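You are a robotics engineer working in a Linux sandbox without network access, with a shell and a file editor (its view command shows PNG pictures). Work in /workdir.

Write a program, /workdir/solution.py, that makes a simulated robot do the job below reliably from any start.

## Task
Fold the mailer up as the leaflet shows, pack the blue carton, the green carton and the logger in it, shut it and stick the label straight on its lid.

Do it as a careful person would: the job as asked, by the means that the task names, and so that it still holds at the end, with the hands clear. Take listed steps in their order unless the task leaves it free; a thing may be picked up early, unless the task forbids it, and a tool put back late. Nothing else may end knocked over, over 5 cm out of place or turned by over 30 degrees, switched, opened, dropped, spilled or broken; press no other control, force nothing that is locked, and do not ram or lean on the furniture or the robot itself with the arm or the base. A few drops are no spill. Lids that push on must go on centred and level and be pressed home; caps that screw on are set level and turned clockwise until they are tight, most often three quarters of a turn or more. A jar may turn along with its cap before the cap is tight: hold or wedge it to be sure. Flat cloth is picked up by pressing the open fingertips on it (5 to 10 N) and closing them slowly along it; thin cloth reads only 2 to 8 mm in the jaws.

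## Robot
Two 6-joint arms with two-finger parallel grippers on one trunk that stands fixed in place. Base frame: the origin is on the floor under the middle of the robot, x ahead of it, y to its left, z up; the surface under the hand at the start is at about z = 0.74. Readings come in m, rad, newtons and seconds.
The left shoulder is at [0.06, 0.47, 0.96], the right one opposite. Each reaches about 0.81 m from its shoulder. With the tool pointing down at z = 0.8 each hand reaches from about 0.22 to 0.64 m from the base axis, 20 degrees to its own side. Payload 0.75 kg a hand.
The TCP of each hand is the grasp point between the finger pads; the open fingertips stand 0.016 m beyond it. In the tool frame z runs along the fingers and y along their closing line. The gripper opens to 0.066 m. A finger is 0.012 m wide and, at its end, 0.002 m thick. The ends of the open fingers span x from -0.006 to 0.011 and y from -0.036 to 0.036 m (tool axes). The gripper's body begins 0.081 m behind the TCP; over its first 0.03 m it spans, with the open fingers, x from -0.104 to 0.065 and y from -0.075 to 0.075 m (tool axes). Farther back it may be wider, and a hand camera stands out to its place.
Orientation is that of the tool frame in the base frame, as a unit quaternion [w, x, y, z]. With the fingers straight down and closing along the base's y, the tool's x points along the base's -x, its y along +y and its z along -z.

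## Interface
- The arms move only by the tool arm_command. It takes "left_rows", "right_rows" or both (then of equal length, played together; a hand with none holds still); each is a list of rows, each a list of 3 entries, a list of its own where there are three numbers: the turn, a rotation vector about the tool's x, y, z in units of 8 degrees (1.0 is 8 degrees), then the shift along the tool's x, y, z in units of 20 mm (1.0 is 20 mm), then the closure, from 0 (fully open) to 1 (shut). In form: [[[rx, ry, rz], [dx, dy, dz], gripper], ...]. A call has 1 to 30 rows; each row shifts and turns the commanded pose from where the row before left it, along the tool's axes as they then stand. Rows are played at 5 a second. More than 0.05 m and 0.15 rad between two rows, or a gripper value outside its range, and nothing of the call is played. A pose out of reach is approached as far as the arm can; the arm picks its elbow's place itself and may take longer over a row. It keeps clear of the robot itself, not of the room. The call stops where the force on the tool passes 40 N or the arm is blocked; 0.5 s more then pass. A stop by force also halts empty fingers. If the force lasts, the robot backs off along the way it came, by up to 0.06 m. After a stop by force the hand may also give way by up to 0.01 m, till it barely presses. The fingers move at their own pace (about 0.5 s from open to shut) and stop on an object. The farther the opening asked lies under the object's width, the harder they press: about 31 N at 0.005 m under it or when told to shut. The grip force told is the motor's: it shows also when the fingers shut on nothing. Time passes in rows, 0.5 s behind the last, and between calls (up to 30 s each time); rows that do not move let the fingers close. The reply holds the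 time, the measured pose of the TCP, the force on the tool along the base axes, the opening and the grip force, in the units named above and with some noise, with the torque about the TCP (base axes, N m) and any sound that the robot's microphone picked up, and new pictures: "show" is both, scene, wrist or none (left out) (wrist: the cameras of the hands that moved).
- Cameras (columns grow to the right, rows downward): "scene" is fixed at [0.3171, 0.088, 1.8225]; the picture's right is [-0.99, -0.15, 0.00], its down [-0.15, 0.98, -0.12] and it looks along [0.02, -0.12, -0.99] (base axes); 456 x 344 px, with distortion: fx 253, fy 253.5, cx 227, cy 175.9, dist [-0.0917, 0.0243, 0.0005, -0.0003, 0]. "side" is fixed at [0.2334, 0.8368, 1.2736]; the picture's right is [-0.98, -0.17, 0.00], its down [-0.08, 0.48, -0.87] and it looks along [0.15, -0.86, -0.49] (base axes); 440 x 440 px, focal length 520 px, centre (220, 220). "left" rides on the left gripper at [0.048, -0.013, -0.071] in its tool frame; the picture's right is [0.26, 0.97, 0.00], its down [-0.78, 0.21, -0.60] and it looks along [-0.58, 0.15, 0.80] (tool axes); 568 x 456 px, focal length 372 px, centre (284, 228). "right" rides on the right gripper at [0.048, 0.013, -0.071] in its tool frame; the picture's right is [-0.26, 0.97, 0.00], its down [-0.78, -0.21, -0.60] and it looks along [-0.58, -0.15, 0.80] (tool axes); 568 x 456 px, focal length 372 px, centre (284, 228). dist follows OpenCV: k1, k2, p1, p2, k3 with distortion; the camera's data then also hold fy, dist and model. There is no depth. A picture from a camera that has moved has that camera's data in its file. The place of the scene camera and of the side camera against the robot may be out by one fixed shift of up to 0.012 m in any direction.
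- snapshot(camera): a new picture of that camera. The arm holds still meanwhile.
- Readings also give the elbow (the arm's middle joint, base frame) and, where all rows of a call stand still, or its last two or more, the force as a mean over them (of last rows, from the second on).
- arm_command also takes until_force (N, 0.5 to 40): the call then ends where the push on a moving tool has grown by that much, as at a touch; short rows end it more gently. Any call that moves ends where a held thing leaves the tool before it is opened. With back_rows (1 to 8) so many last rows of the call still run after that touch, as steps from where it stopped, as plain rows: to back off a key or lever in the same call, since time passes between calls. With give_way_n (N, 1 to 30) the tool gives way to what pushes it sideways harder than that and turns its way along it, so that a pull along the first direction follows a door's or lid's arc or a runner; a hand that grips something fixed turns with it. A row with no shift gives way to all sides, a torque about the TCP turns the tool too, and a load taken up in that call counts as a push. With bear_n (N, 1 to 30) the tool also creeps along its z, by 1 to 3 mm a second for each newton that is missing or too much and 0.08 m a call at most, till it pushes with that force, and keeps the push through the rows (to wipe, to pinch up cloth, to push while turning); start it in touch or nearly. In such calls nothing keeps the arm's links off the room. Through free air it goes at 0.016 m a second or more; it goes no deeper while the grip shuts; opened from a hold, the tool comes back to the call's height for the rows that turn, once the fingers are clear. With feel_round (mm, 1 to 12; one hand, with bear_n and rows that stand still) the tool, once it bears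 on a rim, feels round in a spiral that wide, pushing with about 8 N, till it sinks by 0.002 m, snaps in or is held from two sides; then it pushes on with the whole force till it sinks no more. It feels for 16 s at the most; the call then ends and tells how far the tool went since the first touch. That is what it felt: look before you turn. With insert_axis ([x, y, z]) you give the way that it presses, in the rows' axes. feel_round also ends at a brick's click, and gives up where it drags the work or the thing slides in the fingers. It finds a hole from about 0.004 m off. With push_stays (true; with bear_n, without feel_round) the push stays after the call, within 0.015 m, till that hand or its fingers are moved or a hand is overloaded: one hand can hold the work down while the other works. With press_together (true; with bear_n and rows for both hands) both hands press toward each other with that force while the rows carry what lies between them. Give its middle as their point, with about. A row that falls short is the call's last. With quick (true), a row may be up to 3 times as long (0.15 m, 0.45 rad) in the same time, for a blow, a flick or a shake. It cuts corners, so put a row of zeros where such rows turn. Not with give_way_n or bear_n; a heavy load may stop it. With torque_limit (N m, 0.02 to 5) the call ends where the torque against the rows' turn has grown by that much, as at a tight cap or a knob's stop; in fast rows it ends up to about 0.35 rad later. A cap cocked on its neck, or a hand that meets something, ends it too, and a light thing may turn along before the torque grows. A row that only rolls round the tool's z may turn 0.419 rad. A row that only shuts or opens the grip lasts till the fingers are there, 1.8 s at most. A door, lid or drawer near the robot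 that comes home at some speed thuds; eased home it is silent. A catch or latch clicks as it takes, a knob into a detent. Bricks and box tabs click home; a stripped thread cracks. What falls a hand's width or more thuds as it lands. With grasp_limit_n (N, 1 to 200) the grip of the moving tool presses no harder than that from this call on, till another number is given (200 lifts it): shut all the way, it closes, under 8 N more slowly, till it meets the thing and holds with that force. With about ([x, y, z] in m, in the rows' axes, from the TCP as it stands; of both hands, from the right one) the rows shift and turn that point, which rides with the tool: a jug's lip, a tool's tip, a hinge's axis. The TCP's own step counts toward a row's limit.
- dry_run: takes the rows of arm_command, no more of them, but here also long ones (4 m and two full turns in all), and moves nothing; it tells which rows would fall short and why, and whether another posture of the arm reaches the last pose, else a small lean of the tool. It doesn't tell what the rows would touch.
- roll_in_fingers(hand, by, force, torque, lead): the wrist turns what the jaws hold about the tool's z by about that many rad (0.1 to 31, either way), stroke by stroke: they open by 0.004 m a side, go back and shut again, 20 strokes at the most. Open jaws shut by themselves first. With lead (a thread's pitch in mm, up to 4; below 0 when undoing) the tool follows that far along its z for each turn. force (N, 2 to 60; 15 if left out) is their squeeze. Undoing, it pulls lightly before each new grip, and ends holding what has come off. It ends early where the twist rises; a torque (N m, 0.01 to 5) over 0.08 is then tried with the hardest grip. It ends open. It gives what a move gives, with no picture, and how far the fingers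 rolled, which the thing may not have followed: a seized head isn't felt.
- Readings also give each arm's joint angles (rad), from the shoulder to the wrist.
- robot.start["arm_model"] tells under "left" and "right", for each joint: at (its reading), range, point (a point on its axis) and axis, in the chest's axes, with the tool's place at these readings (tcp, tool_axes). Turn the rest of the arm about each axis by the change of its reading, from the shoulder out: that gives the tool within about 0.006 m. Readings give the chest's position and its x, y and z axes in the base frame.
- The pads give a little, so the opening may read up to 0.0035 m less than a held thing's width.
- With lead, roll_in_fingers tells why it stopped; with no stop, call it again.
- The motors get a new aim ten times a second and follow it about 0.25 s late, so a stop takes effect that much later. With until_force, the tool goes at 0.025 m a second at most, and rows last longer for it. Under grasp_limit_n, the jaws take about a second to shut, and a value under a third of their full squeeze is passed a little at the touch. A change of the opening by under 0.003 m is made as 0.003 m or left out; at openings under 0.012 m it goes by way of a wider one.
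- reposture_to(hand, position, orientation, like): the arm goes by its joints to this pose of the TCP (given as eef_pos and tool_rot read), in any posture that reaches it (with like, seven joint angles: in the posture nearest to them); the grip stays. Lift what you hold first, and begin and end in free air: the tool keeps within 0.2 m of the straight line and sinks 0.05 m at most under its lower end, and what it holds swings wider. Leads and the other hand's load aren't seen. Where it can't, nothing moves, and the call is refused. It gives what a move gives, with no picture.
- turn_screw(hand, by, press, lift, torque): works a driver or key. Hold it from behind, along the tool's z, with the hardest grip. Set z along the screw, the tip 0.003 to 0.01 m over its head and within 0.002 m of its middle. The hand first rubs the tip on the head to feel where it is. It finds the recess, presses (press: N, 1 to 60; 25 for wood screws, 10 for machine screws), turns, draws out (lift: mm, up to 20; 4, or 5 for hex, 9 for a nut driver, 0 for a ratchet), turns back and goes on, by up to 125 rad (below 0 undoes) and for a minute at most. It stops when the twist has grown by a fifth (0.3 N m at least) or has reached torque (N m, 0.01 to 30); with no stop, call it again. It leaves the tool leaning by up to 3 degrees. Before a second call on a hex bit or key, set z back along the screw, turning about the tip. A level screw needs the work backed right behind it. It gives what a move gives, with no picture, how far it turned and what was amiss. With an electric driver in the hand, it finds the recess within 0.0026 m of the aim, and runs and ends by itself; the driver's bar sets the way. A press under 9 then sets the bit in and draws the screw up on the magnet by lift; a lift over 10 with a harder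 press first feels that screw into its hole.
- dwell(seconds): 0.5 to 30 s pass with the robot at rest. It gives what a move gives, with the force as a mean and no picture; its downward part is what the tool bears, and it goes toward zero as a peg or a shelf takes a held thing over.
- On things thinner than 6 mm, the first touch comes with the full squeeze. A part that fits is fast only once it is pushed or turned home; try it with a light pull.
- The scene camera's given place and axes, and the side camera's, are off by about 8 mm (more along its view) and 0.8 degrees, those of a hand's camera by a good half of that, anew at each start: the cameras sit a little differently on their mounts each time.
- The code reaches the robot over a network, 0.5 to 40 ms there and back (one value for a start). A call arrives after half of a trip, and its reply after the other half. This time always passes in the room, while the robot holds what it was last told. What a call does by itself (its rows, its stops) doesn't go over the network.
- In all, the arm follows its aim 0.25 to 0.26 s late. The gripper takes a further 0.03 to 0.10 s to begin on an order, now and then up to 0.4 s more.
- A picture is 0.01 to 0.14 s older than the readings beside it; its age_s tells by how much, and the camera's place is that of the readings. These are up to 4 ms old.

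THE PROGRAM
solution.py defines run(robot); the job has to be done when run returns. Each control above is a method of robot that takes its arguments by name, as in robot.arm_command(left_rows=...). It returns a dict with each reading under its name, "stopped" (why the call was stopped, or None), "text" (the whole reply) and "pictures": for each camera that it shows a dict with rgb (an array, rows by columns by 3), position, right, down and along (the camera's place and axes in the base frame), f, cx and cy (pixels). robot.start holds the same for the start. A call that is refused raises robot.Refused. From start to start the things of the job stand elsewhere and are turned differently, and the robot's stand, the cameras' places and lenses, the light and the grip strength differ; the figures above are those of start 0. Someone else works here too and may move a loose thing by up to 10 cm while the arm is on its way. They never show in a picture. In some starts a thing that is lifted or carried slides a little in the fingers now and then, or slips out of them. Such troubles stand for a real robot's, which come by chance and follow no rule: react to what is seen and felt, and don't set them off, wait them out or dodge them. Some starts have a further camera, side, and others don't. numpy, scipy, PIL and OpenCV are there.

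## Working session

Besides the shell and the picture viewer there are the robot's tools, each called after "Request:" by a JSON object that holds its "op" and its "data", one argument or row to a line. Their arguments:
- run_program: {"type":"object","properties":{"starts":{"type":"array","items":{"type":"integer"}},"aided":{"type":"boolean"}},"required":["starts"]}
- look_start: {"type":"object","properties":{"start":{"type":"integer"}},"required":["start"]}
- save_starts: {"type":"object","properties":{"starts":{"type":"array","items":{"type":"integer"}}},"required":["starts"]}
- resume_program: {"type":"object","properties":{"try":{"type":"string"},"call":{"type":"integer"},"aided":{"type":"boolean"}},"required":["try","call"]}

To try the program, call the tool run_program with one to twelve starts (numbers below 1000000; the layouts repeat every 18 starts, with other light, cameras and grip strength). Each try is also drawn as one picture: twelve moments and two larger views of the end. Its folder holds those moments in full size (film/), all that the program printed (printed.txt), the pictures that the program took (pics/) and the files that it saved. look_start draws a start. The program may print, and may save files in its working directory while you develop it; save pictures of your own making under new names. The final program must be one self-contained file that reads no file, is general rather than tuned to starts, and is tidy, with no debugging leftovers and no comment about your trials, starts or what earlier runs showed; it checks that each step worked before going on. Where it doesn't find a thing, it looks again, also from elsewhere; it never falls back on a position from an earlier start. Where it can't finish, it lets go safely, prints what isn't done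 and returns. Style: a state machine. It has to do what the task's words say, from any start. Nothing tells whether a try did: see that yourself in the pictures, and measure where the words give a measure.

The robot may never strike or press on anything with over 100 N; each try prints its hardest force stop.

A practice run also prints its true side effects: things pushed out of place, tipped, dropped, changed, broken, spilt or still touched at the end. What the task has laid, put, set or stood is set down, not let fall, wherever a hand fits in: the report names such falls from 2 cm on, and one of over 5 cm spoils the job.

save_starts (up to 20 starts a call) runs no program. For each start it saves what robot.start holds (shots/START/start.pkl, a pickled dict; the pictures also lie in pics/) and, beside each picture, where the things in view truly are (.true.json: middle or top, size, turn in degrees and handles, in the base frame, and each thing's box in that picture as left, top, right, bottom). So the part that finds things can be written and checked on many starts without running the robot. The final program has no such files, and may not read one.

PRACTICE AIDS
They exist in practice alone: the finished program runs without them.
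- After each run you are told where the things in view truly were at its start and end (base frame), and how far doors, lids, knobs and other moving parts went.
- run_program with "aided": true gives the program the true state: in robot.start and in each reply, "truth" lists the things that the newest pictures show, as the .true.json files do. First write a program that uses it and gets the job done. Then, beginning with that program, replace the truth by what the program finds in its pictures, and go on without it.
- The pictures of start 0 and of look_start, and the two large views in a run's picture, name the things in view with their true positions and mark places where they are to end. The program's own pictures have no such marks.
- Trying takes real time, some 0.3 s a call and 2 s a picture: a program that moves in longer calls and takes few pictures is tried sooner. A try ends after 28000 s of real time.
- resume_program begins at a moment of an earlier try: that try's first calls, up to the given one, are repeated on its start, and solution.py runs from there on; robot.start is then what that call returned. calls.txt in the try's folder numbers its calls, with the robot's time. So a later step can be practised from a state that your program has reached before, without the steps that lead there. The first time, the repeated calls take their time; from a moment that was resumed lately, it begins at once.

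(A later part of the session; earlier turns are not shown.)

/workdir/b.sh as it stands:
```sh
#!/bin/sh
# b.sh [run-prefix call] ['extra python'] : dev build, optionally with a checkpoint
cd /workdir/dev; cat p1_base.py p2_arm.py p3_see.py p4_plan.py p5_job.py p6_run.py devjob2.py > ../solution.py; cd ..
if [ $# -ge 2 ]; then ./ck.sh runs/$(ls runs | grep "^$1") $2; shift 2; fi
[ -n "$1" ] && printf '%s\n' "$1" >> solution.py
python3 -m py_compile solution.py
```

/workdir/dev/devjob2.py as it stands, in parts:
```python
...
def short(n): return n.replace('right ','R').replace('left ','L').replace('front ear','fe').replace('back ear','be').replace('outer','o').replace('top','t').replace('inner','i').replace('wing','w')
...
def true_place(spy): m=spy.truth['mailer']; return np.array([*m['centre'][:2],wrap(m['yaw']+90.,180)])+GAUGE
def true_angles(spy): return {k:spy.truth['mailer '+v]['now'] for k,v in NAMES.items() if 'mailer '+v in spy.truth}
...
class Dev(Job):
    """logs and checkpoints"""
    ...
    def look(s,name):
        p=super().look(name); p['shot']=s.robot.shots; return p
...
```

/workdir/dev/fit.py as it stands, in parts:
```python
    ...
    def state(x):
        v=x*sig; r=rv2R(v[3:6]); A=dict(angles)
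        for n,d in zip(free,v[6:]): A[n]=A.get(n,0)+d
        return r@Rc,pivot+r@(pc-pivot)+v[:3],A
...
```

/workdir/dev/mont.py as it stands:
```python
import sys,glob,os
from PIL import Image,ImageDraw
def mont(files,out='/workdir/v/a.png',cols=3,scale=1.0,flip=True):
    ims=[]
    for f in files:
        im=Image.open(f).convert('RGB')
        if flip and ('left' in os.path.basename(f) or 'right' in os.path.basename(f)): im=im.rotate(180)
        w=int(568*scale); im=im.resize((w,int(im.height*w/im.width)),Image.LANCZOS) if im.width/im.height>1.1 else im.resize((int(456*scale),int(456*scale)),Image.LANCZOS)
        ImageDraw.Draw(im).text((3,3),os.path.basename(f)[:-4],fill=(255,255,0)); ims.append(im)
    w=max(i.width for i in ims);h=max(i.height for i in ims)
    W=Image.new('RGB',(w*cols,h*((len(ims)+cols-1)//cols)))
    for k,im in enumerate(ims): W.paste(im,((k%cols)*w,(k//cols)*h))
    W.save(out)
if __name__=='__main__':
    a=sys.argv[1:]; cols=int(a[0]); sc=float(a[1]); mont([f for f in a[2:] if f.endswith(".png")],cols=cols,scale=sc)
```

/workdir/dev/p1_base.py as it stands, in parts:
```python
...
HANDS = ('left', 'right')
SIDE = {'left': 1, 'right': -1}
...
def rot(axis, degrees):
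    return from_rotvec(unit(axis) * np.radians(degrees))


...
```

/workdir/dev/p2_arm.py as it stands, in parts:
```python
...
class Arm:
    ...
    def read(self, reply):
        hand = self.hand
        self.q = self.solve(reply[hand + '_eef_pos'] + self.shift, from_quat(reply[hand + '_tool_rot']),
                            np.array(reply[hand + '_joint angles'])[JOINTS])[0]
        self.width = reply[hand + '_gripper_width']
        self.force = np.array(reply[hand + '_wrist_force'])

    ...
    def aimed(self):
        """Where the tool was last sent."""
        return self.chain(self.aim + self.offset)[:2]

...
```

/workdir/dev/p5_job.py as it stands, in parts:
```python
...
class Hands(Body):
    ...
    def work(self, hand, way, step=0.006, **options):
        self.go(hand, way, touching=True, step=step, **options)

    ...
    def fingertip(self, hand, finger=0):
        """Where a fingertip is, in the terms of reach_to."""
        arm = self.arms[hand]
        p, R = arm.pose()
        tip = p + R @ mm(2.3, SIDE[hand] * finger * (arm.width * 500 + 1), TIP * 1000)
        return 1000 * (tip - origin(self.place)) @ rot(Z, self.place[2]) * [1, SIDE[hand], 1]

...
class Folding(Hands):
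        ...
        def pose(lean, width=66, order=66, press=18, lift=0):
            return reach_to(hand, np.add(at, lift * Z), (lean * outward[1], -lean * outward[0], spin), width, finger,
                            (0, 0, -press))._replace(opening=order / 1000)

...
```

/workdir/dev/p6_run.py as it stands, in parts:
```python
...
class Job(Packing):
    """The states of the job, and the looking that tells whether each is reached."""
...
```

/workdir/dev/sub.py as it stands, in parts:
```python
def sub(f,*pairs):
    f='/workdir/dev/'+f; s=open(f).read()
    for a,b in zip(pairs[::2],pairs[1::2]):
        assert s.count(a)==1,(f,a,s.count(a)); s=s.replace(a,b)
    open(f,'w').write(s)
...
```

```bash
cd /workdir
python3 - <<'E'
exec(open('/workdir/dev/sub.py').read())
import inspect
print(open('/workdir/dev/sub.py').read())
E
cat >> dev/devjob2.py <<'E'
PEEK=()
def _peek(s,hand,way,**k):
    Job.work(s,hand,way,**k)
    if s.rehearsed is None and s.state and s.state.startswith(PEEK):
        for c in ('scene',*HANDS): s.look(c)
        a=true_angles(s.robot); m=s.robot.truth['mailer']
        print('     ',s.robot.n,hand[0],' '.join(f'{short(k)}={a[k]:.0f}' for k in a if 'wing' not in k and k not in ('lid','tuck')),'|',(true_place(s.robot)-s.place)*[1000,1000,1],m['tilt'],
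              *[f'{h[0]}{s.fingertip(h)}{1000*(s.arms[h].pose()[0]-s.arms[h].aimed()[0])@rot(Z,s.place[2])*[1,SIDE[h],1]} w{s.arms[h].width*1000:.0f}' for h in HANDS])
Dev.work=_peek
E
./b.sh "UNTIL='lock the left side wall'; PEEK=('roll',); _st=Job.states; Job.states=lambda s:[x._replace(tries=1) if x.name.startswith('roll') else x for x in _st(s)]"
```

```text
def sub(f,*pairs):
    f='/workdir/dev/'+f; s=open(f).read()
    for a,b in zip(pairs[::2],pairs[1::2]):
        assert s.count(a)==1,(f,a,s.count(a)); s=s.replace(a,b)
    open(f,'w').write(s)
def between(f,a,b,new):
    f='/workdir/dev/'+f; s=open(f).read(); i=s.index(a); j=s.index(b,i) if b else len(s); open(f,'w').write(s[:i]+new+s[j:])
```

Request:
{"op": "run_program", "data": {
  "starts": [20,24,33,21,25,29],
  "aided": true
}}

```text
start 20: the program ran to its end; ended at 649 s after 357 calls; force stops 0; side effects: none; picture: runs/071_start20/film.png
truly, at the start (base frame, m): mailer middle [0.353, 0.069, 0.741], turned -92.0 degrees; blue carton middle [0.359, 0.452, 0.763], turned 73.0 degrees; mailer inside top [0.357, 0.069, 0.743], turned -92.0 degrees; green carton middle [0.431, 0.429, 0.758], turned 73.0 degrees; logger middle [0.5, 0.408, 0.757], turned 73.0 degrees; label middle [0.416, -0.32, 0.815], turned -66.0 degrees; mailer right front ear middle [0.268, -0.043, 0.741], turned to -0.0 degrees (shut 90.0, open 0.0); mailer front wall middle [0.272, 0.073, 0.741], turned to 0.0 degrees (shut 90.0, open 0.0); mailer right outer wall middle [0.348, -0.054, 0.741], turned to -0.0 degrees (shut 90.0, open 0.0); mailer right wall top middle [0.347, -0.085, 0.741], turned to 0.0 degrees (shut 90.0, open 0.0); mailer right inner wall middle [0.346, -0.115, 0.741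], turned to 0.0 degrees (shut 90.0, open 0.0); mailer right back ear middle [0.429, -0.05, 0.741], turned to 0.0 degrees (shut 90.0, open 0.0); mailer back wall middle [0.435, 0.066, 0.741], turned to -0.0 degrees (shut 90.0, open 0.0); mailer left front ear middle [0.278, 0.189, 0.741], turned to -0.0 degrees (shut 90.0, open 0.0); mailer left outer wall middle [0.358, 0.193, 0.741], turned to -0.0 degrees (shut 90.0, open 0.0); sample board middle [0.431, 0.429, 0.744], turned 73.0 degrees
truly, at the end (base frame, m): mailer middle [0.456, -0.01, 0.741], turned -109.0 degrees; blue carton middle [0.359, 0.452, 0.763], turned 73.0 degrees; mailer inside top [0.46, -0.012, 0.743], turned -109.0 degrees; green carton middle [0.431, 0.429, 0.758], turned 73.0 degrees; logger middle [0.5, 0.408, 0.757], turned 73.0 degrees; label middle [0.416, -0.32, 0.815], turned -66.0 degrees; mailer right inner wall middle [0.406, -0.157, 0.807], turned to 15.9 degrees (shut 90.0, open 0.0); mailer right lid wing middle [0.488, -0.132, 0.849], turned to -1.4 degrees (shut 90.0, open 0.0); mailer right wall top middle [0.411, -0.142, 0.781], turned to 0.6 degrees (shut 90.0, open 0.0); mailer left lid wing middle [0.555, 0.066, 0.849], turned to 0.3 degrees (shut 90.0, open 0.0); mailer left wall top middle [0.486, 0.077, 0.797], turned to 77.2 degrees (shut 90.0, open 0.0); mailer tuck flap middle [0.527, -0.035, 0.924], turned to 12.8 degrees (shut 90.0, open 0.0); mailer left front ear middle [0.457, 0.087, 0.768], turned to 89.5 degrees (shut 90.0, open 0.0); label feeder middle [0.451, -0.304, 0.777], turned -66.0 degrees; mailer right outer wall middle [0.418, -0.12, 0.76], turned to 43.0 degrees (shut 90.0, open 0.0); mailer right front ear middle [0.396, -0.09, 0.768], turned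 to 85.0 degrees (shut 90.0, open 0.0)
truly, parts that move: mailer right front ear turns from 90 (shut) to 0 (open) degrees: -0 at the start, -0 to 139.6 on the way, 85 at the end; mailer front wall turns from 90 (shut) to 0 (open) degrees: 0 at the start, 0 to 126 on the way, 89.5 at the end; mailer right outer wall turns from 90 (shut) to 0 (open) degrees: -0 at the start, -1.7 to 84.8 on the way, 43 at the end; mailer right wall top turns from 90 (shut) to 0 (open) degrees: 0 at the start, -5.1 to 8.9 on the way, 0.6 at the end; mailer right inner wall turns from 90 (shut) to 0 (open) degrees: 0 at the start, 0 to 36.8 on the way, 15.9 at the end; mailer right back ear turns from 90 (shut) to 0 (open) degrees: 0 at the start, -2.2 to 134.9 on the way, 109 at the end; mailer back wall turns from 90 (shut) to 0 (open) degrees: -0 at the start, -0.1 to 88.7 on the way, 88.7 at the end; mailer left front ear turns from 90 (shut) to 0 (open) degrees: -0 at the start, -0 to 137.9 on the way, 89.5 at the end
  [357] front=90 back=89 Lbe=89 Lfe=90 Lo=90 Lt=77 Li=102 Rbe=109 Rfe=85 | [454.7  -8.6 -19. ] 
357 lock the left side wall
calls 357 real 829 s

start 24: the program ran to its end; ended at 649 s after 358 calls; force stops 0; side effects: none; picture: runs/071_start24/film.png
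truly, at the start (base frame, m): mailer middle [0.331, 0.071, 0.741], turned -90.0 degrees; blue carton middle [0.397, 0.484, 0.763], turned 32.0 degrees; mailer inside top [0.335, 0.071, 0.743], turned -90.0 degrees; green carton middle [0.436, 0.42, 0.758], turned 32.0 degrees; logger middle [0.474, 0.359, 0.757], turned 32.0 degrees; label middle [0.39, -0.273, 0.815], turned -80.0 degrees; mailer right front ear middle [0.25, -0.044, 0.741], turned to -0.0 degrees (shut 90.0, open 0.0); mailer right outer wall middle [0.33, -0.052, 0.741], turned to -0.0 degrees (shut 90.0, open 0.0); mailer right wall top middle [0.33, -0.083, 0.741], turned to 0.0 degrees (shut 90.0, open 0.0); mailer front wall middle [0.249, 0.072, 0.741], turned to -0.0 degrees (shut 90.0, open 0.0); mailer right inner wall middle [0.33, -0.113, 0.741], turned to 0.0 degrees (shut 90.0, open 0.0); mailer right back ear middle [0.41, -0.045, 0.741], turned to 0.0 degrees (shut 90.0, open 0.0); mailer back wall middle [0.412, 0.071, 0.741], turned to -0.0 degrees (shut 90.0, open 0.0); sample board middle [0.436, 0.42, 0.744], turned 32.0 degrees; mailer left inner wall middle [0.332, 0.256, 0.741], turned to 0.0 degrees (shut 90.0, open 0.0); mailer right lid wing middle [0.492, -0.034, 0.741], turned to 0.0 degrees (shut 90.0, open 0.0)
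truly, at the end (base frame, m): mailer middle [0.453, -0.01, 0.741], turned -107.0 degrees; blue carton middle [0.397, 0.484, 0.763], turned 32.0 degrees; mailer inside top [0.457, -0.011, 0.743], turned -107.0 degrees; green carton middle [0.436, 0.42, 0.758], turned 32.0 degrees; logger middle [0.474, 0.359, 0.757], turned 32.0 degrees; label middle [0.39, -0.273, 0.815], turned -80.0 degrees; mailer right inner wall middle [0.407, -0.158, 0.806], turned to 16.9 degrees (shut 90.0, open 0.0); mailer right lid wing middle [0.498, -0.133, 0.847], turned to -1.5 degrees (shut 90.0, open 0.0); mailer left inner wall middle [0.485, 0.092, 0.804], turned to 67.1 degrees (shut 90.0, open 0.0); mailer left wall top middle [0.492, 0.115, 0.788], turned to 34.1 degrees (shut 90.0, open 0.0); mailer right wall top middle [0.412, -0.143, 0.781], turned to 0.8 degrees (shut 90.0, open 0.0); mailer left lid wing middle [0.56, 0.066, 0.847], turned to 0.2 degrees (shut 90.0, open 0.0); label feeder middle [0.427, -0.266, 0.777], turned -80.0 degrees; mailer left front ear middle [0.446, 0.094, 0.773], turned to 80.2 degrees (shut 90.0, open 0.0); mailer tuck flap middle [0.54, -0.037, 0.921], turned to 14.7 degrees (shut 90.0, open 0.0); mailer right front ear middle [0.388, -0.091, 0.772], turned to 79.0 degrees (shut 90.0, open 0.0)
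truly, parts that move: mailer right front ear turns from 90 (shut) to 0 (open) degrees: -0 at the start, -0 to 137 on the way, 79 at the end; mailer right outer wall turns from 90 (shut) to 0 (open) degrees: -0 at the start, -1.9 to 81.2 on the way, 41.8 at the end; mailer right wall top turns from 90 (shut) to 0 (open) degrees: 0 at the start, -5.4 to 9.8 on the way, 0.8 at the end; mailer front wall turns from 90 (shut) to 0 (open) degrees: -0 at the start, -0 to 130.3 on the way, 76 at the end; mailer right inner wall turns from 90 (shut) to 0 (open) degrees: 0 at the start, 0 to 40.1 on the way, 16.9 at the end; mailer right back ear turns from 90 (shut) to 0 (open) degrees: 0 at the start, -1.7 to 135.8 on the way, 107.3 at the end; mailer back wall turns from 90 (shut) to 0 (open) degrees: -0 at the start, -0 to 88.4 on the way, 88.4 at the end; mailer left inner wall turns from 90 (shut) to 0 (open) degrees: 0 at the start, 0 to 117.6 on the way, 67.1 at the end
<run_path>.Trouble: roll the left inner wall in

calls 358 real 831 s

start 33: the program ran to its end; ended at 691 s after 399 calls; force stops 0; side effects: none; picture: runs/071_start33/film.png
truly, at the start (base frame, m): mailer middle [0.28, -0.017, 0.741], turned -74.0 degrees; blue carton middle [0.365, 0.426, 0.763], turned -43.0 degrees; mailer inside top [0.284, -0.016, 0.743], turned -74.0 degrees; green carton middle [0.314, 0.371, 0.758], turned -43.0 degrees; logger middle [0.265, 0.319, 0.757], turned -43.0 degrees; label middle [0.301, -0.357, 0.815], turned -89.0 degrees; mailer back wall middle [0.359, 0.005, 0.741], turned to -0.0 degrees (shut 90.0, open 0.0); mailer lid middle [0.436, 0.027, 0.741], turned to -0.0 degrees (shut 90.0, open 0.0); mailer right back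 ear middle [0.389, -0.107, 0.741], turned to 0.0 degrees (shut 90.0, open 0.0); mailer left back ear middle [0.326, 0.117, 0.741], turned to 0.0 degrees (shut 90.0, open 0.0); mailer right outer wall middle [0.314, -0.136, 0.741], turned to -0.0 degrees (shut 90.0, open 0.0); mailer right lid wing middle [0.465, -0.073, 0.741], turned to 0.0 degrees (shut 90.0, open 0.0); mailer left lid wing middle [0.408, 0.128, 0.741], turned to 0.0 degrees (shut 90.0, open 0.0); mailer front wall middle [0.202, -0.039, 0.741], turned to 0.0 degrees (shut 90.0, open 0.0); mailer left outer wall middle [0.247, 0.102, 0.741], turned to -0.0 degrees (shut 90.0, open 0.0); mailer right wall top middle [0.322, -0.165, 0.741], turned to 0.0 degrees (shut 90.0, open 0.0)
truly, at the end (base frame, m): mailer middle [0.45, -0.039, 0.741], turned -97.0 degrees; blue carton middle [0.365, 0.426, 0.763], turned -43.0 degrees; mailer inside top [0.454, -0.039, 0.743], turned -97.0 degrees; green carton middle [0.314, 0.371, 0.758], turned -43.0 degrees; logger middle [0.265, 0.319, 0.757], turned -43.0 degrees; label middle [0.301, -0.357, 0.815], turned -89.0 degrees; mailer right inner wall middle [0.43, -0.191, 0.808], turned to 16.1 degrees (shut 90.0, open 0.0); mailer right lid wing middle [0.496, -0.15, 0.85], turned to -1.2 degrees (shut 90.0, open 0.0); mailer left lid wing middle [0.522, 0.057, 0.85], turned to 0.4 degrees (shut 90.0, open 0.0); mailer right wall top middle [0.432, -0.176, 0.782], turned to 0.8 degrees (shut 90.0, open 0.0); mailer left wall top middle [0.462, 0.053, 0.797], turned to 80.5 degrees (shut 90.0, open 0.0); mailer tuck flap middle [0.507, -0.046, 0.925], turned to 14.7 degrees (shut 90.0, open 0.0); label feeder middle [0.339, -0.356, 0.777], turned -89.0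 degrees; mailer right front ear middle [0.408, -0.128, 0.768], turned to 85.3 degrees (shut 90.0, open 0.0); mailer left front ear middle [0.432, 0.057, 0.768], turned to 89.5 degrees (shut 90.0, open 0.0); mailer right outer wall middle [0.435, -0.154, 0.761], turned to 43.5 degrees (shut 90.0, open 0.0)
truly, parts that move: mailer back wall turns from 90 (shut) to 0 (open) degrees: -0 at the start, -0.1 to 87.5 on the way, 87.5 at the end; mailer lid turns from 90 (shut) to 0 (open) degrees: -0 at the start, -0.1 to 10.1 on the way, -0.1 at the end; mailer right back ear turns from 90 (shut) to 0 (open) degrees: 0 at the start, -1.4 to 134.9 on the way, 103.6 at the end; mailer left back ear turns from 90 (shut) to 0 (open) degrees: 0 at the start, -1.6 to 132.4 on the way, 89.5 at the end; mailer right outer wall turns from 90 (shut) to 0 (open) degrees: -0 at the start, -0.2 to 84 on the way, 43.5 at the end; mailer right lid wing turns from 90 (shut) to 0 (open) degrees: 0 at the start, -4.6 to 0.7 on the way, -1.2 at the end; mailer left lid wing turns from 90 (shut) to 0 (open) degrees: 0 at the start, 0 to 0.5 on the way, 0.4 at the end; mailer front wall turns from 90 (shut) to 0 (open) degrees: 0 at the start, 0 to 129.1 on the way, 89.6 at the end
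  [399] front=90 back=88 Lbe=90 Lfe=90 Lo=90 Lt=80 Li=99 Rbe=104 Rfe=85 | [452.  -39.3  -7. ] 
399 lock the left side wall
calls 399 real 943 s

start 21: the program ran to its end; ended at 678 s after 380 calls; force stops 0; side effects: none; picture: runs/071_start21/film.png
truly, at the start (base frame, m): mailer middle [0.365, -0.015, 0.741], turned -117.0 degrees; blue carton middle [0.33, 0.344, 0.763], turned 72.0 degrees; mailer inside top [0.368, -0.016, 0.743], turned -117.0 degrees; green carton middle [0.401, 0.32, 0.758], turned 72.0 degrees; logger middle [0.469, 0.298, 0.757], turned 72.0 degrees; label middle [0.451, -0.387, 0.815], turned -75.0 degrees; mailer right outer wall middle [0.31, -0.125, 0.741], turned to -0.0 degrees (shut 90.0, open 0.0); mailer right wall top middle [0.296, -0.153, 0.741], turned to 0.0 degrees (shut 90.0, open 0.0); mailer right back ear middle [0.385, -0.154, 0.741], turned to 0.0 degrees (shut 90.0, open 0.0); mailer right front ear middle [0.241, -0.083, 0.741], turned to -0.0 degrees (shut 90.0, open 0.0); mailer right inner wall middle [0.282, -0.18, 0.741], turned to 0.0 degrees (shut 90.0, open 0.0); mailer back wall middle [0.438, -0.051, 0.741], turned to -0.0 degrees (shut 90.0, open 0.0); mailer front wall middle [0.292, 0.022, 0.741], turned to 0.0 degrees (shut 90.0, open 0.0); mailer right lid wing middle [0.463, -0.181, 0.741], turned to 0.0 degrees (shut 90.0, open 0.0); mailer lid middle [0.509, -0.087, 0.741], turned to -0.0 degrees (shut 90.0, open 0.0); mailer left outer wall middle [0.42, 0.096, 0.741], turned to -0.0 degrees (shut 90.0, open 0.0)
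truly, at the end (base frame, m): mailer middle [0.444, -0.054, 0.741], turned -99.0 degrees; blue carton middle [0.33, 0.344, 0.763], turned 72.0 degrees; mailer inside top [0.448, -0.054, 0.743], turned -99.0 degrees; green carton middle [0.401, 0.32, 0.758], turned 72.0 degrees; logger middle [0.469, 0.298, 0.757], turned 72.0 degrees; label middle [0.451, -0.387, 0.815], turned -75.0 degrees; mailer right inner wall middle [0.419, -0.207, 0.806], turned to 16.6 degrees (shut 90.0, open 0.0); mailer right lid wing middle [0.496, -0.168, 0.849], turned to -1.5 degrees (shut 90.0, open 0.0); mailer left lid wing middle [0.529, 0.038, 0.849], turned to 0.4 degrees (shut 90.0, open 0.0); mailer left wall top middle [0.459, 0.038, 0.797], turned to 74.7 degrees (shut 90.0, open 0.0); mailer right wall top middle [0.422, -0.191, 0.781], turned to 0.4 degrees (shut 90.0, open 0.0); mailer tuck flap middle [0.516, -0.065, 0.923], turned to 20.4 degrees (shut 90.0, open 0.0); mailer left front ear middle [0.429, 0.043, 0.768], turned to 89.5 degrees (shut 90.0, open 0.0); mailer left outer wall middle [0.46, 0.041, 0.769], turned to 89.7 degrees (shut 90.0, open 0.0); mailer left inner wall middle [0.459, 0.034, 0.771], turned to 104.3 degrees (shut 90.0, open 0.0); mailer right front ear middle [0.399, -0.142, 0.768], turned to 85.8 degrees (shut 90.0, open 0.0)
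truly, parts that move: mailer right outer wall turns from 90 (shut) to 0 (open) degrees: -0 at the start, -0.2 to 84.9 on the way, 42.2 at the end; mailer right wall top turns from 90 (shut) to 0 (open) degrees: 0 at the start, 0 to 8.5 on the way, 0.4 at the end; mailer right back ear turns from 90 (shut) to 0 (open) degrees: 0 at the start, -1.3 to 135.3 on the way, 109.3 at the end; mailer right front ear turns from 90 (shut) to 0 (open) degrees: -0 at the start, -0 to 137.2 on the way, 85.8 at the end; mailer right inner wall turns from 90 (shut) to 0 (open) degrees: 0 at the start, 0 to 37.4 on the way, 16.6 at the end; mailer back wall turns from 90 (shut) to 0 (open) degrees: -0 at the start, -0.1 to 87.3 on the way, 87.3 at the end; mailer front wall turns from 90 (shut) to 0 (open) degrees: 0 at the start, 0 to 131.8 on the way, 90.2 at the end; mailer right lid wing turns from 90 (shut) to 0 (open) degrees: 0 at the start, -3.8 to 0.6 on the way, -1.5 at the end
  [380] front=90 back=87 Lbe=90 Lfe=90 Lo=90 Lt=75 Li=104 Rbe=109 Rfe=86 | [443.9 -53.9  -9. ] 
380 lock the left side wall
calls 380 real 928 s

start 25: the program ran to its end; ended at 630 s after 345 calls; force stops 0; side effects: none; picture: runs/071_start25/film.png
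truly, at the start (base frame, m): mailer middle [0.339, -0.003, 0.741], turned -82.0 degrees; blue carton middle [0.424, 0.422, 0.763], turned -21.0 degrees; mailer inside top [0.343, -0.003, 0.743], turned -82.0 degrees; green carton middle [0.397, 0.352, 0.758], turned -21.0 degrees; logger middle [0.372, 0.285, 0.757], turned -21.0 degrees; label middle [0.378, -0.356, 0.815], turned -75.0 degrees; sample board middle [0.397, 0.352, 0.744], turned -21.0 degrees; mailer right outer wall middle [0.356, -0.125, 0.741], turned to -0.0 degrees (shut 90.0, open 0.0); mailer right wall top middle [0.361, -0.156, 0.741], turned to 0.0 degrees (shut 90.0, open 0.0); mailer right front ear middle [0.276, -0.13, 0.741], turned to -0.0 degrees (shut 90.0, open 0.0); mailer right back ear middle [0.435, -0.106, 0.741], turned to 0.0 degrees (shut 90.0, open 0.0); mailer front wall middle [0.258, -0.015, 0.741], turned to 0.0 degrees (shut 90.0, open 0.0); mailer back wall middle [0.419, 0.009, 0.741], turned to -0.0 degrees (shut 90.0, open 0.0); mailer right inner wall middle [0.365, -0.186, 0.741], turned to 0.0 degrees (shut 90.0, open 0.0); mailer right lid wing middle [0.514, -0.083, 0.741], turned to 0.0 degrees (shut 90.0, open 0.0); mailer lid middle [0.498, 0.02, 0.741], turned to -0.0 degrees (shut 90.0, open 0.0)
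truly, at the end (base frame, m): mailer middle [0.436, -0.005, 0.741], turned -98.0 degrees; blue carton middle [0.424, 0.422, 0.763], turned -21.0 degrees; mailer inside top [0.44, -0.006, 0.743], turned -98.0 degrees; green carton middle [0.397, 0.352, 0.758], turned -21.0 degrees; logger middle [0.372, 0.285, 0.757], turned -21.0 degrees; label middle [0.378, -0.356, 0.815], turned -75.0 degrees; mailer right inner wall middle [0.415, -0.158, 0.807], turned to 15.2 degrees (shut 90.0, open 0.0); mailer left lid wing middle [0.519, 0.088, 0.849], turned to 0.3 degrees (shut 90.0, open 0.0); mailer right lid wing middle [0.491, -0.119, 0.849], turned to -1.4 degrees (shut 90.0, open 0.0); mailer left wall top middle [0.449, 0.086, 0.797], turned to 76.9 degrees (shut 90.0, open 0.0); mailer tuck flap middle [0.511, -0.016, 0.923], turned to 12.7 degrees (shut 90.0, open 0.0); mailer right wall top middle [0.417, -0.142, 0.782], turned to 0.4 degrees (shut 90.0, open 0.0); mailer left front ear middle [0.418, 0.091, 0.768], turned to 89.5 degrees (shut 90.0, open 0.0); mailer left outer wall middle [0.449, 0.09, 0.769], turned to 89.6 degrees (shut 90.0, open 0.0); mailer left inner wall middle [0.448, 0.083, 0.771], turned to 102.1 degrees (shut 90.0, open 0.0); mailer left back ear middle [0.483, 0.082, 0.77], turned to 89.4 degrees (shut 90.0, open 0.0)
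truly, parts that move: mailer right outer wall turns from 90 (shut) to 0 (open) degrees: -0 at the start, -0.2 to 87.2 on the way, 43.6 at the end; mailer right wall top turns from 90 (shut) to 0 (open) degrees: 0 at the start, 0 to 7.1 on the way, 0.4 at the end; mailer right front ear turns from 90 (shut) to 0 (open) degrees: -0 at the start, -0 to 137.6 on the way, 84.4 at the end; mailer right back ear turns from 90 (shut) to 0 (open) degrees: 0 at the start, -1.4 to 135.3 on the way, 98.2 at the end; mailer front wall turns from 90 (shut) to 0 (open) degrees: 0 at the start, 0 to 129.2 on the way, 88.8 at the end; mailer back wall turns from 90 (shut) to 0 (open) degrees: -0 at the start, -0.1 to 87 on the way, 86.9 at the end; mailer right inner wall turns from 90 (shut) to 0 (open) degrees: 0 at the start, 0 to 35.3 on the way, 15.2 at the end; mailer right lid wing turns from 90 (shut) to 0 (open) degrees: 0 at the start, -3 to 0.4 on the way, -1.4 at the end
  [345] front=89 back=87 Lbe=89 Lfe=90 Lo=90 Lt=77 Li=102 Rbe=98 Rfe=84 | [436.7  -5.   -8. ] 
345 lock the left side wall
calls 345 real 860 s

start 29: the program ran to its end; ended at 659 s after 378 calls; force stops 0; side effects: none; picture: runs/071_start29/film.png
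truly, at the start (base frame, m): mailer middle [0.32, -0.01, 0.741], turned -107.0 degrees; blue carton middle [0.381, 0.427, 0.763], turned -19.0 degrees; mailer inside top [0.324, -0.011, 0.743], turned -107.0 degrees; green carton middle [0.357, 0.356, 0.758], turned -19.0 degrees; logger middle [0.333, 0.288, 0.757], turned -19.0 degrees; label middle [0.404, -0.357, 0.815], turned -81.0 degrees; mailer back wall middle [0.398, -0.034, 0.741], turned to -0.0 degrees (shut 90.0, open 0.0); mailer right back ear middle [0.363, -0.144, 0.741], turned to 0.0 degrees (shut 90.0, open 0.0); mailer right outer wall middle [0.284, -0.128, 0.741], turned to -0.0 degrees (shut 90.0, open 0.0); mailer lid middle [0.474, -0.057, 0.741], turned to -0.0 degrees (shut 90.0, open 0.0); mailer right wall top middle [0.275, -0.158, 0.741], turned to 0.0 degrees (shut 90.0, open 0.0); mailer front wall middle [0.242, 0.014, 0.741], turned to 0.0 degrees (shut 90.0, open 0.0); mailer right lid wing middle [0.445, -0.157, 0.741], turned to 0.0 degrees (shut 90.0, open 0.0); mailer right front ear middle [0.209, -0.098, 0.741], turned to -0.0 degrees (shut 90.0, open 0.0); mailer right inner wall middle [0.266, -0.187, 0.741], turned to 0.0 degrees (shut 90.0, open 0.0); mailer left back ear middle [0.43, 0.078, 0.741], turned to 0.0 degrees (shut 90.0, open 0.0)
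truly, at the end (base frame, m): mailer middle [0.456, -0.039, 0.741], turned -98.0 degrees; blue carton middle [0.381, 0.427, 0.763], turned -19.0 degrees; mailer inside top [0.46, -0.039, 0.743], turned -98.0 degrees; green carton middle [0.357, 0.356, 0.758], turned -19.0 degrees; logger middle [0.333, 0.288, 0.757], turned -19.0 degrees; label middle [0.404, -0.357, 0.815], turned -81.0 degrees; mailer left lid wing middle [0.528, 0.057, 0.85], turned to 0.2 degrees (shut 90.0, open 0.0); mailer right inner wall middle [0.435, -0.191, 0.807], turned to 15.7 degrees (shut 90.0, open 0.0); mailer right lid wing middle [0.5, -0.15, 0.85], turned to -1.2 degrees (shut 90.0, open 0.0); mailer left wall top middle [0.469, 0.053, 0.797], turned to 81.1 degrees (shut 90.0, open 0.0); mailer tuck flap middle [0.513, -0.046, 0.925], turned to 12.0 degrees (shut 90.0, open 0.0); mailer right wall top middle [0.438, -0.176, 0.782], turned to 0.7 degrees (shut 90.0, open 0.0); mailer left front ear middle [0.438, 0.057, 0.768], turned to 89.5 degrees (shut 90.0, open 0.0); mailer left outer wall middle [0.469, 0.056, 0.769], turned to 89.5 degrees (shut 90.0, open 0.0); mailer left inner wall middle [0.468, 0.049, 0.771], turned to 98.0 degrees (shut 90.0, open 0.0); label feeder middle [0.441, -0.351, 0.777], turned -81.0 degrees
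truly, parts that move: mailer back wall turns from 90 (shut) to 0 (open) degrees: -0 at the start, -0.1 to 87.9 on the way, 87.9 at the end; mailer right back ear turns from 90 (shut) to 0 (open) degrees: 0 at the start, -1.3 to 134.4 on the way, 105.1 at the end; mailer right outer wall turns from 90 (shut) to 0 (open) degrees: -0 at the start, -0.2 to 84.4 on the way, 43.5 at the end; mailer lid turns from 90 (shut) to 0 (open) degrees: -0 at the start, -0 to 9.9 on the way, 0.1 at the end; mailer right wall top turns from 90 (shut) to 0 (open) degrees: 0 at the start, 0 to 8.9 on the way, 0.7 at the end; mailer front wall turns from 90 (shut) to 0 (open) degrees: 0 at the start, 0 to 134.9 on the way, 89.8 at the end; mailer right lid wing turns from 90 (shut) to 0 (open) degrees: 0 at the start, -5.9 to 0.5 on the way, -1.2 at the end; mailer right front ear turns from 90 (shut) to 0 (open) degrees: -0 at the start, -1.3 to 142 on the way, 105.4 at the end
  [378] front=90 back=88 Lbe=90 Lfe=90 Lo=90 Lt=81 Li=98 Rbe=105 Rfe=105 | [455.6 -39.5  -8. ] 
378 lock the left side wall
calls 378 real 915 s
```

```bash
cd /workdir; for s in 24 20 33 25 29; do echo "== $s"; sed -n '/roll the left inner/,$p' runs/071_start$s/out.txt | grep '^      ' | sed 's/  */ /g' | cut -c1-230; done
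```

```text
== 24
 308 l front=81 back=70 Lbe=77 Lfe=80 Lo=42 Lt=0 Li=15 Rbe=79 Rfe=79 Ro=42 Rt=1 Ri=17 | [-1. 1. 1.] 0 l[-58.6 44.9 33.8][4.1 0.1 0.6] w2 r[-255.6 207.2 248.4][ 0.8 1.6 -1.6] w66
 313 l front=76 back=70 Lbe=77 Lfe=80 Lo=42 Lt=0 Li=15 Rbe=79 Rfe=79 Ro=42 Rt=1 Ri=17 | [-5. 0.1 2. ] 0 l[-60.8 43.6 33.9][ 2. -1.3 0.7] w30 r[-218. 320.8 248.2][ 1. 1.6 -1.8] w66
 327 r front=92 back=88 Lbe=77 Lfe=80 Lo=42 Lt=0 Li=15 Rbe=106 Rfe=102 Ro=42 Rt=1 Ri=17 | [0. 0. 0.] 0 l[-18.7 215.4 102.4][-2.6 2. -4.1] w52 r[ 4.6 82.8 44.6][ 0.1 -3.2 -1.2] w28
 332 l front=92 back=88 Lbe=77 Lfe=89 Lo=69 Lt=3 Li=18 Rbe=108 Rfe=103 Ro=42 Rt=1 Ri=17 | [0. 0. 0.] 0 l[-16.6 144.1 81.9][-0.6 -4.2 1.4] w52 r[ 4.6 82.3 44.4][ 0. -3.6 -1.4] w28
 336 l front=92 back=88 Lbe=90 Lfe=90 Lo=90 Lt=65 Li=92 Rbe=107 Rfe=102 Ro=42 Rt=1 Ri=17 | [ 0. 0. -1.] 0 l[-10.8 83.9 22.1][-1.9 -4.6 2.8] w31 r[ 4.3 83.3 44.8][-0.2 -2.7 -0.9] w29
 340 l front=92 back=88 Lbe=90 Lfe=90 Lo=90 Lt=62 Li=118 Rbe=109 Rfe=104 Ro=42 Rt=1 Ri=17 | [ 0. -2. -1.] 0 l[-9.7 90.8 21.7][-0.9 -7.8 9.3] w10 r[ 4.4 83.6 44.7][-0.2 -2.4 -1. ] w30
 344 l front=92 back=88 Lbe=90 Lfe=90 Lo=90 Lt=63 Li=117 Rbe=108 Rfe=104 Ro=42 Rt=1 Ri=17 | [-1. -2. -1.] 0 l[-10. 91.7 21. ][ -1.2 -11.1 8.1] w11 r[ 4.5 83.9 44.6][-0.1 -2. -1.2] w29
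 348 l front=92 back=88 Lbe=90 Lfe=90 Lo=90 Lt=57 Li=114 Rbe=108 Rfe=104 Ro=42 Rt=1 Ri=17 | [-1. -2. 0.] 0 l[-7.2 94.1 25.2][ 1.4 -9.1 12.2] w30 r[ 4.3 84. 44.7][-0.3 -2. -1.1] w29
 353 r front=76 back=88 Lbe=77 Lfe=80 Lo=51 Lt=34 Li=67 Rbe=107 Rfe=79 Ro=42 Rt=1 Ri=17 | [-2. 0. 1.] 0 l[-39.1 87.3 77.8][-1.6 -0.7 2.7] w30 r[ -5.8 108.1 122.1][-0.2 -1.8 -0.7] w31
 ~~~~~~~~~~~^^^^^^^
== 20
 307 l front=80 back=70 Lbe=78 Lfe=80 Lo=42 Lt=1 Li=16 Rbe=79 Rfe=81 Ro=43 Rt=1 Ri=16 | [-2. 0. 1.] 0 l[-60.7 44.7 34. ][ 3.4 -0.3 1.2] w2 r[-280.8 243.2 249.2][-1.6 2.4 -0.8] w66
 312 l front=73 back=70 Lbe=78 Lfe=80 Lo=42 Lt=1 Li=16 Rbe=79 Rfe=81 Ro=43 Rt=1 Ri=16 | [-5.3 2.4 2. ] 0 l[-65.1 45.5 32.9][-0.9 0.5 0.1] w30 r[-219.7 322.5 248.8][-0.7 3.3 -1.2] w66
 326 r front=90 back=89 Lbe=78 Lfe=80 Lo=42 Lt=1 Li=16 Rbe=106 Rfe=103 Ro=43 Rt=1 Ri=16 | [0. 0. 0.] 0 l[-18.6 213.7 103.9][-2.5 0.3 -2.6] w52 r[ 4.7 83.6 44.6][ 0.2 -2.4 -1.1] w29
 331 l front=90 back=89 Lbe=78 Lfe=88 Lo=69 Lt=3 Li=20 Rbe=106 Rfe=103 Ro=43 Rt=1 Ri=16 | [0. 0. 0.] 0 l[-16.2 143.3 83.2][-0.2 -5. 2.6] w52 r[ 4.6 83.8 44.6][ 0.1 -2.1 -1.2] w29
 335 l front=90 back=89 Lbe=90 Lfe=90 Lo=90 Lt=98 Li=58 Rbe=108 Rfe=104 Ro=43 Rt=1 Ri=16 | [-1. -1. 0.] 0 l[-9.2 83.4 21.1][-0.2 -5.1 1.8] w31 r[ 4.6 84.8 44.5][-0. -1.2 -1.3] w29
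 339 l front=90 back=89 Lbe=90 Lfe=90 Lo=90 Lt=69 Li=111 Rbe=109 Rfe=105 Ro=43 Rt=1 Ri=16 | [ 0. -3. -1.] 0 l[-6.9 90.9 22.8][ 1.9 -7.7 10.4] w10 r[ 4.7 85.3 44.4][ 0. -0.7 -1.4] w29
 343 l front=90 back=89 Lbe=90 Lfe=90 Lo=90 Lt=77 Li=103 Rbe=109 Rfe=104 Ro=43 Rt=1 Ri=16 | [ 0. -3. -1.] 0 l[-6.5 91.8 22. ][ 2.2 -11.3 9. ] w12 r[ 4.6 85.5 44.3][-0. -0.5 -1.5] w29
 347 l front=90 back=89 Lbe=90 Lfe=90 Lo=90 Lt=77 Li=102 Rbe=109 Rfe=104 Ro=43 Rt=1 Ri=16 | [ 0. -3. -1.] 0 l[-3. 97.8 24.2][ 5.7 -5.4 11.2] w30 r[ 4.3 85.5 44.3][-0.2 -0.5 -1.5] w29
 352 r front=90 back=89 Lbe=89 Lfe=90 Lo=90 Lt=77 Li=102 Rbe=109 Rfe=85 Ro=43 Rt=1 Ri=16 | [ 0. -1. -1.] 0 l[-36.9 86.3 76.3][ 0.5 -1.8 1.2] w30 r[ -6.5 107.6 121.1][-0.8 -2.4 -1.6] w31
== 33
 350 l front=81 back=67 Lbe=77 Lfe=80 Lo=43 Lt=1 Li=15 Rbe=78 Rfe=79 Ro=44 Rt=1 Ri=16 | [ 0. -1. 0.] 0 l[-58.9 43.2 31.1][ 4.4 -1.8 -2. ] w2 r[-277. 229.9 248.2][ 2.1 1.8 -1.8] w66
 355 l front=75 back=68 Lbe=77 Lfe=80 Lo=43 Lt=1 Li=15 Rbe=78 Rfe=79 Ro=44 Rt=1 Ri=16 | [-4. 2.7 1. ] 0 l[-63.3 44.8 32.6][ 0. -0.2 -0.5] w30 r[-273.9 248.8 247.9][ 2.5 2.1 -2.1] w66
 368 r front=88 back=88 Lbe=77 Lfe=80 Lo=43 Lt=1 Li=15 Rbe=99 Rfe=95 Ro=44 Rt=1 Ri=16 | [0. 0. 0.] 0 l[-16.9 213.8 103.2][-0.8 0.4 -3.3] w52 r[ 4.7 85.7 45.5][ 0.1 -0.3 -0.2] w28
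 373 l front=88 back=88 Lbe=77 Lfe=87 Lo=69 Lt=3 Li=18 Rbe=99 Rfe=95 Ro=44 Rt=1 Ri=16 | [0. 0. 0.] 0 l[-20.1 144.7 82.4][-4.1 -3.7 1.8] w52 r[ 4.7 85.9 45.5][ 0.1 -0.1 -0.2] w28
 377 l front=88 back=88 Lbe=90 Lfe=90 Lo=90 Lt=98 Li=59 Rbe=101 Rfe=97 Ro=44 Rt=1 Ri=16 | [ 0. -1. 0.] 0 l[-11.7 85. 19.4][-2.7 -3.5 0.1] w32 r[ 4.6 85.7 45.5][-0. -0.2 -0.3] w28
 381 l front=88 back=88 Lbe=90 Lfe=90 Lo=90 Lt=77 Li=104 Rbe=105 Rfe=100 Ro=44 Rt=1 Ri=16 | [ 0. -4. -1.] 1 l[-9.9 89. 21.4][-1.2 -9.4 9. ] w9 r[ 4.1 86.1 45.4][-0.4 0.2 -0.4] w29
 385 l front=88 back=88 Lbe=90 Lfe=90 Lo=90 Lt=80 Li=100 Rbe=104 Rfe=99 Ro=44 Rt=1 Ri=16 | [-1. -4. 0.] 0 l[-11. 90.3 18.9][ -2.2 -12.5 6.1] w11 r[ 3.9 86.4 45.1][-0.6 0.4 -0.6] w29
 389 l front=88 back=88 Lbe=90 Lfe=90 Lo=90 Lt=80 Li=99 Rbe=103 Rfe=100 Ro=44 Rt=1 Ri=16 | [-2. -3. 0.] 0 l[-8.4 98. 24.1][ 0.3 -5.3 11.1] w30 r[ 3.1 86. 45.3][-1.4 -0. -0.4] w29
 394 r front=90 back=88 Lbe=90 Lfe=90 Lo=90 Lt=80 Li=99 Rbe=104 Rfe=100 Ro=44 Rt=1 Ri=16 | [-4. -2. 2.] 0 l[-38.8 89.4 77.9][-1.4 1.4 2.9] w30 r[ -5.7 108.4 123.2][-0. -1.4 0.4] w31
== 25
 314 r front=89 back=87 Lbe=78 Lfe=81 Lo=43 Lt=1 Li=15 Rbe=100 Rfe=98 Ro=44 Rt=0 Ri=15 | [-1. 0. 0.] 0 l[-16.6 214.8 105.4][-0.7 1.4 -1. ] w52 r[ 4.4 88.1 44.6][-0.1 2.1 -1.2] w29
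 319 l front=89 back=87 Lbe=78 Lfe=87 Lo=69 Lt=3 Li=18 Rbe=99 Rfe=98 Ro=44 Rt=0 Ri=15 | [-1. 0. 0.] 0 l[-17.9 143.9 80.6][-1.9 -4.4 0.1] w52 r[ 4.3 88.9 44.8][-0.3 2.8 -1. ] w29
 323 l front=89 back=87 Lbe=90 Lfe=90 Lo=90 Lt=98 Li=59 Rbe=99 Rfe=98 Ro=44 Rt=0 Ri=15 | [-1. 0. 0.] 0 l[-11. 84.7 18.9][-2. -3.8 -0.4] w31 r[ 4.2 89.4 44.8][-0.4 3.4 -1. ] w29
 327 l front=89 back=87 Lbe=90 Lfe=90 Lo=90 Lt=70 Li=110 Rbe=98 Rfe=98 Ro=44 Rt=0 Ri=15 | [ 0. -1. -1.] 0 l[-8.7 92.4 20. ][ 0.2 -6.2 7.5] w10 r[ 4.4 90.3 44.5][-0.2 4.2 -1.3] w29
 331 l front=89 back=87 Lbe=90 Lfe=90 Lo=90 Lt=77 Li=103 Rbe=98 Rfe=97 Ro=44 Rt=0 Ri=15 | [ 0. -1. -1.] 0 l[-8.5 93.5 19.7][ 0.2 -9.4 6.7] w12 r[ 4.5 90.5 44.4][-0.1 4.4 -1.4] w29
 335 l front=89 back=87 Lbe=90 Lfe=90 Lo=90 Lt=77 Li=102 Rbe=98 Rfe=98 Ro=44 Rt=0 Ri=15 | [ 0. -1. 0.] 0 l[-5.5 97.8 21. ][ 3.2 -5.3 8.1] w30 r[ 4.2 90.4 44.5][-0.4 4.4 -1.3] w29
 340 r front=89 back=87 Lbe=89 Lfe=90 Lo=90 Lt=77 Li=102 Rbe=98 Rfe=84 Ro=44 Rt=0 Ri=15 | [0. 3. 0.] 0 l[-38.3 87.2 75.5][-0.8 -0.8 0.5] w30 r[ -6.7 108. 121.7][-1.1 -1.9 -1. ] w30
== 29
 329 l front=82 back=70 Lbe=79 Lfe=79 Lo=42 Lt=0 Li=15 Rbe=78 Rfe=82 Ro=44 Rt=1 Ri=16 | [ 0. -1. 0.] 0 l[-58.3 43.8 34.7][ 3.2 -1.1 1.2] w2 r[-297.7 222.1 250.3][0.8 0.7 0.3] w66
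 334 l front=79 back=70 Lbe=79 Lfe=79 Lo=42 Lt=0 Li=15 Rbe=78 Rfe=82 Ro=44 Rt=1 Ri=16 | [-1.4 2.5 1. ] 0 l[-60.7 46.2 30.9][ 1. 1.2 -2.7] w30 r[-275.9 247.6 250. ][ 0.5 0.8 -0. ] w66
 347 r front=88 back=88 Lbe=79 Lfe=79 Lo=42 Lt=0 Li=15 Rbe=99 Rfe=99 Ro=44 Rt=1 Ri=16 | [0. 0. 0.] 0 l[-15.6 214.5 103.4][ 0.4 1.1 -3.2] w52 r[ 4.4 86.6 44.5][-0.2 0.5 -1.2] w29
 352 l front=88 back=88 Lbe=79 Lfe=87 Lo=69 Lt=3 Li=18 Rbe=100 Rfe=100 Ro=44 Rt=1 Ri=16 | [0. 0. 0.] 0 l[-17.6 144.4 81.7][-1.6 -4. 1.2] w52 r[ 4.2 86.1 44.3][-0.3 0. -1.4] w29
 356 l front=88 back=88 Lbe=89 Lfe=89 Lo=89 Lt=98 Li=59 Rbe=102 Rfe=102 Ro=44 Rt=1 Ri=16 | [ 0. -1. -1.] 0 l[-13. 84.4 21.6][-4. -4.1 2.3] w32 r[ 3.7 85.7 44. ][-0.9 -0.2 -1.8] w29
 360 l front=88 back=88 Lbe=90 Lfe=90 Lo=90 Lt=76 Li=104 Rbe=106 Rfe=104 Ro=44 Rt=1 Ri=16 | [ 0. -3. -1.] 0 l[-10.3 88.8 22.1][-1.5 -9.7 9.7] w10 r[ 3.5 86.1 43.8][-1. 0.1 -1.9] w29
 364 l front=88 back=88 Lbe=90 Lfe=90 Lo=90 Lt=81 Li=100 Rbe=104 Rfe=104 Ro=44 Rt=1 Ri=16 | [ 0. -3. -1.] 0 l[-11.6 89.7 20.7][ -2.8 -13. 7.9] w12 r[ 3.4 86.3 43.6][-1.2 0.3 -2.1] w29
 368 l front=88 back=88 Lbe=90 Lfe=90 Lo=90 Lt=80 Li=99 Rbe=104 Rfe=104 Ro=44 Rt=1 Ri=16 | [-1. -3. -1.] 0 l[-7.2 97.5 24.6][ 1.5 -5.7 11.6] w31 r[ 3.3 86.1 43.7][-1.3 0.1 -2. ] w29
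 373 r front=90 back=88 Lbe=90 Lfe=90 Lo=90 Lt=81 Li=98 Rbe=105 Rfe=105 Ro=44 Rt=1 Ri=16 | [-3. -2. 1.] 0 l[-38.1 88. 75.7][-0.7 0. 0.7] w31 r[ -3.9 110.6 123.2][1.7 0.6 0.4] w31
```

```bash
cd /workdir; P=runs/071_start24/pics; ls $P | grep png | sort -n | tail -27 | tr '\n' ' '; F=$(ls $P | grep png | sort -n | tail -24); python3 dev/mont.py 3 0.9 $(for f in $(echo "$F" | sed -n '3p;8p;9p;14p;21p;23p'); do echo $P/$f; done)
```

```text
353_scene.png 356_right.png 357_left.png 360_scene.png 361_left.png 362_right.png 365_scene.png 366_left.png 367_right.png 369_scene.png 370_left.png 371_right.png 373_scene.png 374_left.png 375_right.png 377_scene.png 378_left.png 379_right.png 381_scene.png 382_left.png 383_right.png 386_scene.png 387_left.png 388_right.png 391_left.png 392_right.png 393_scene.png 
```

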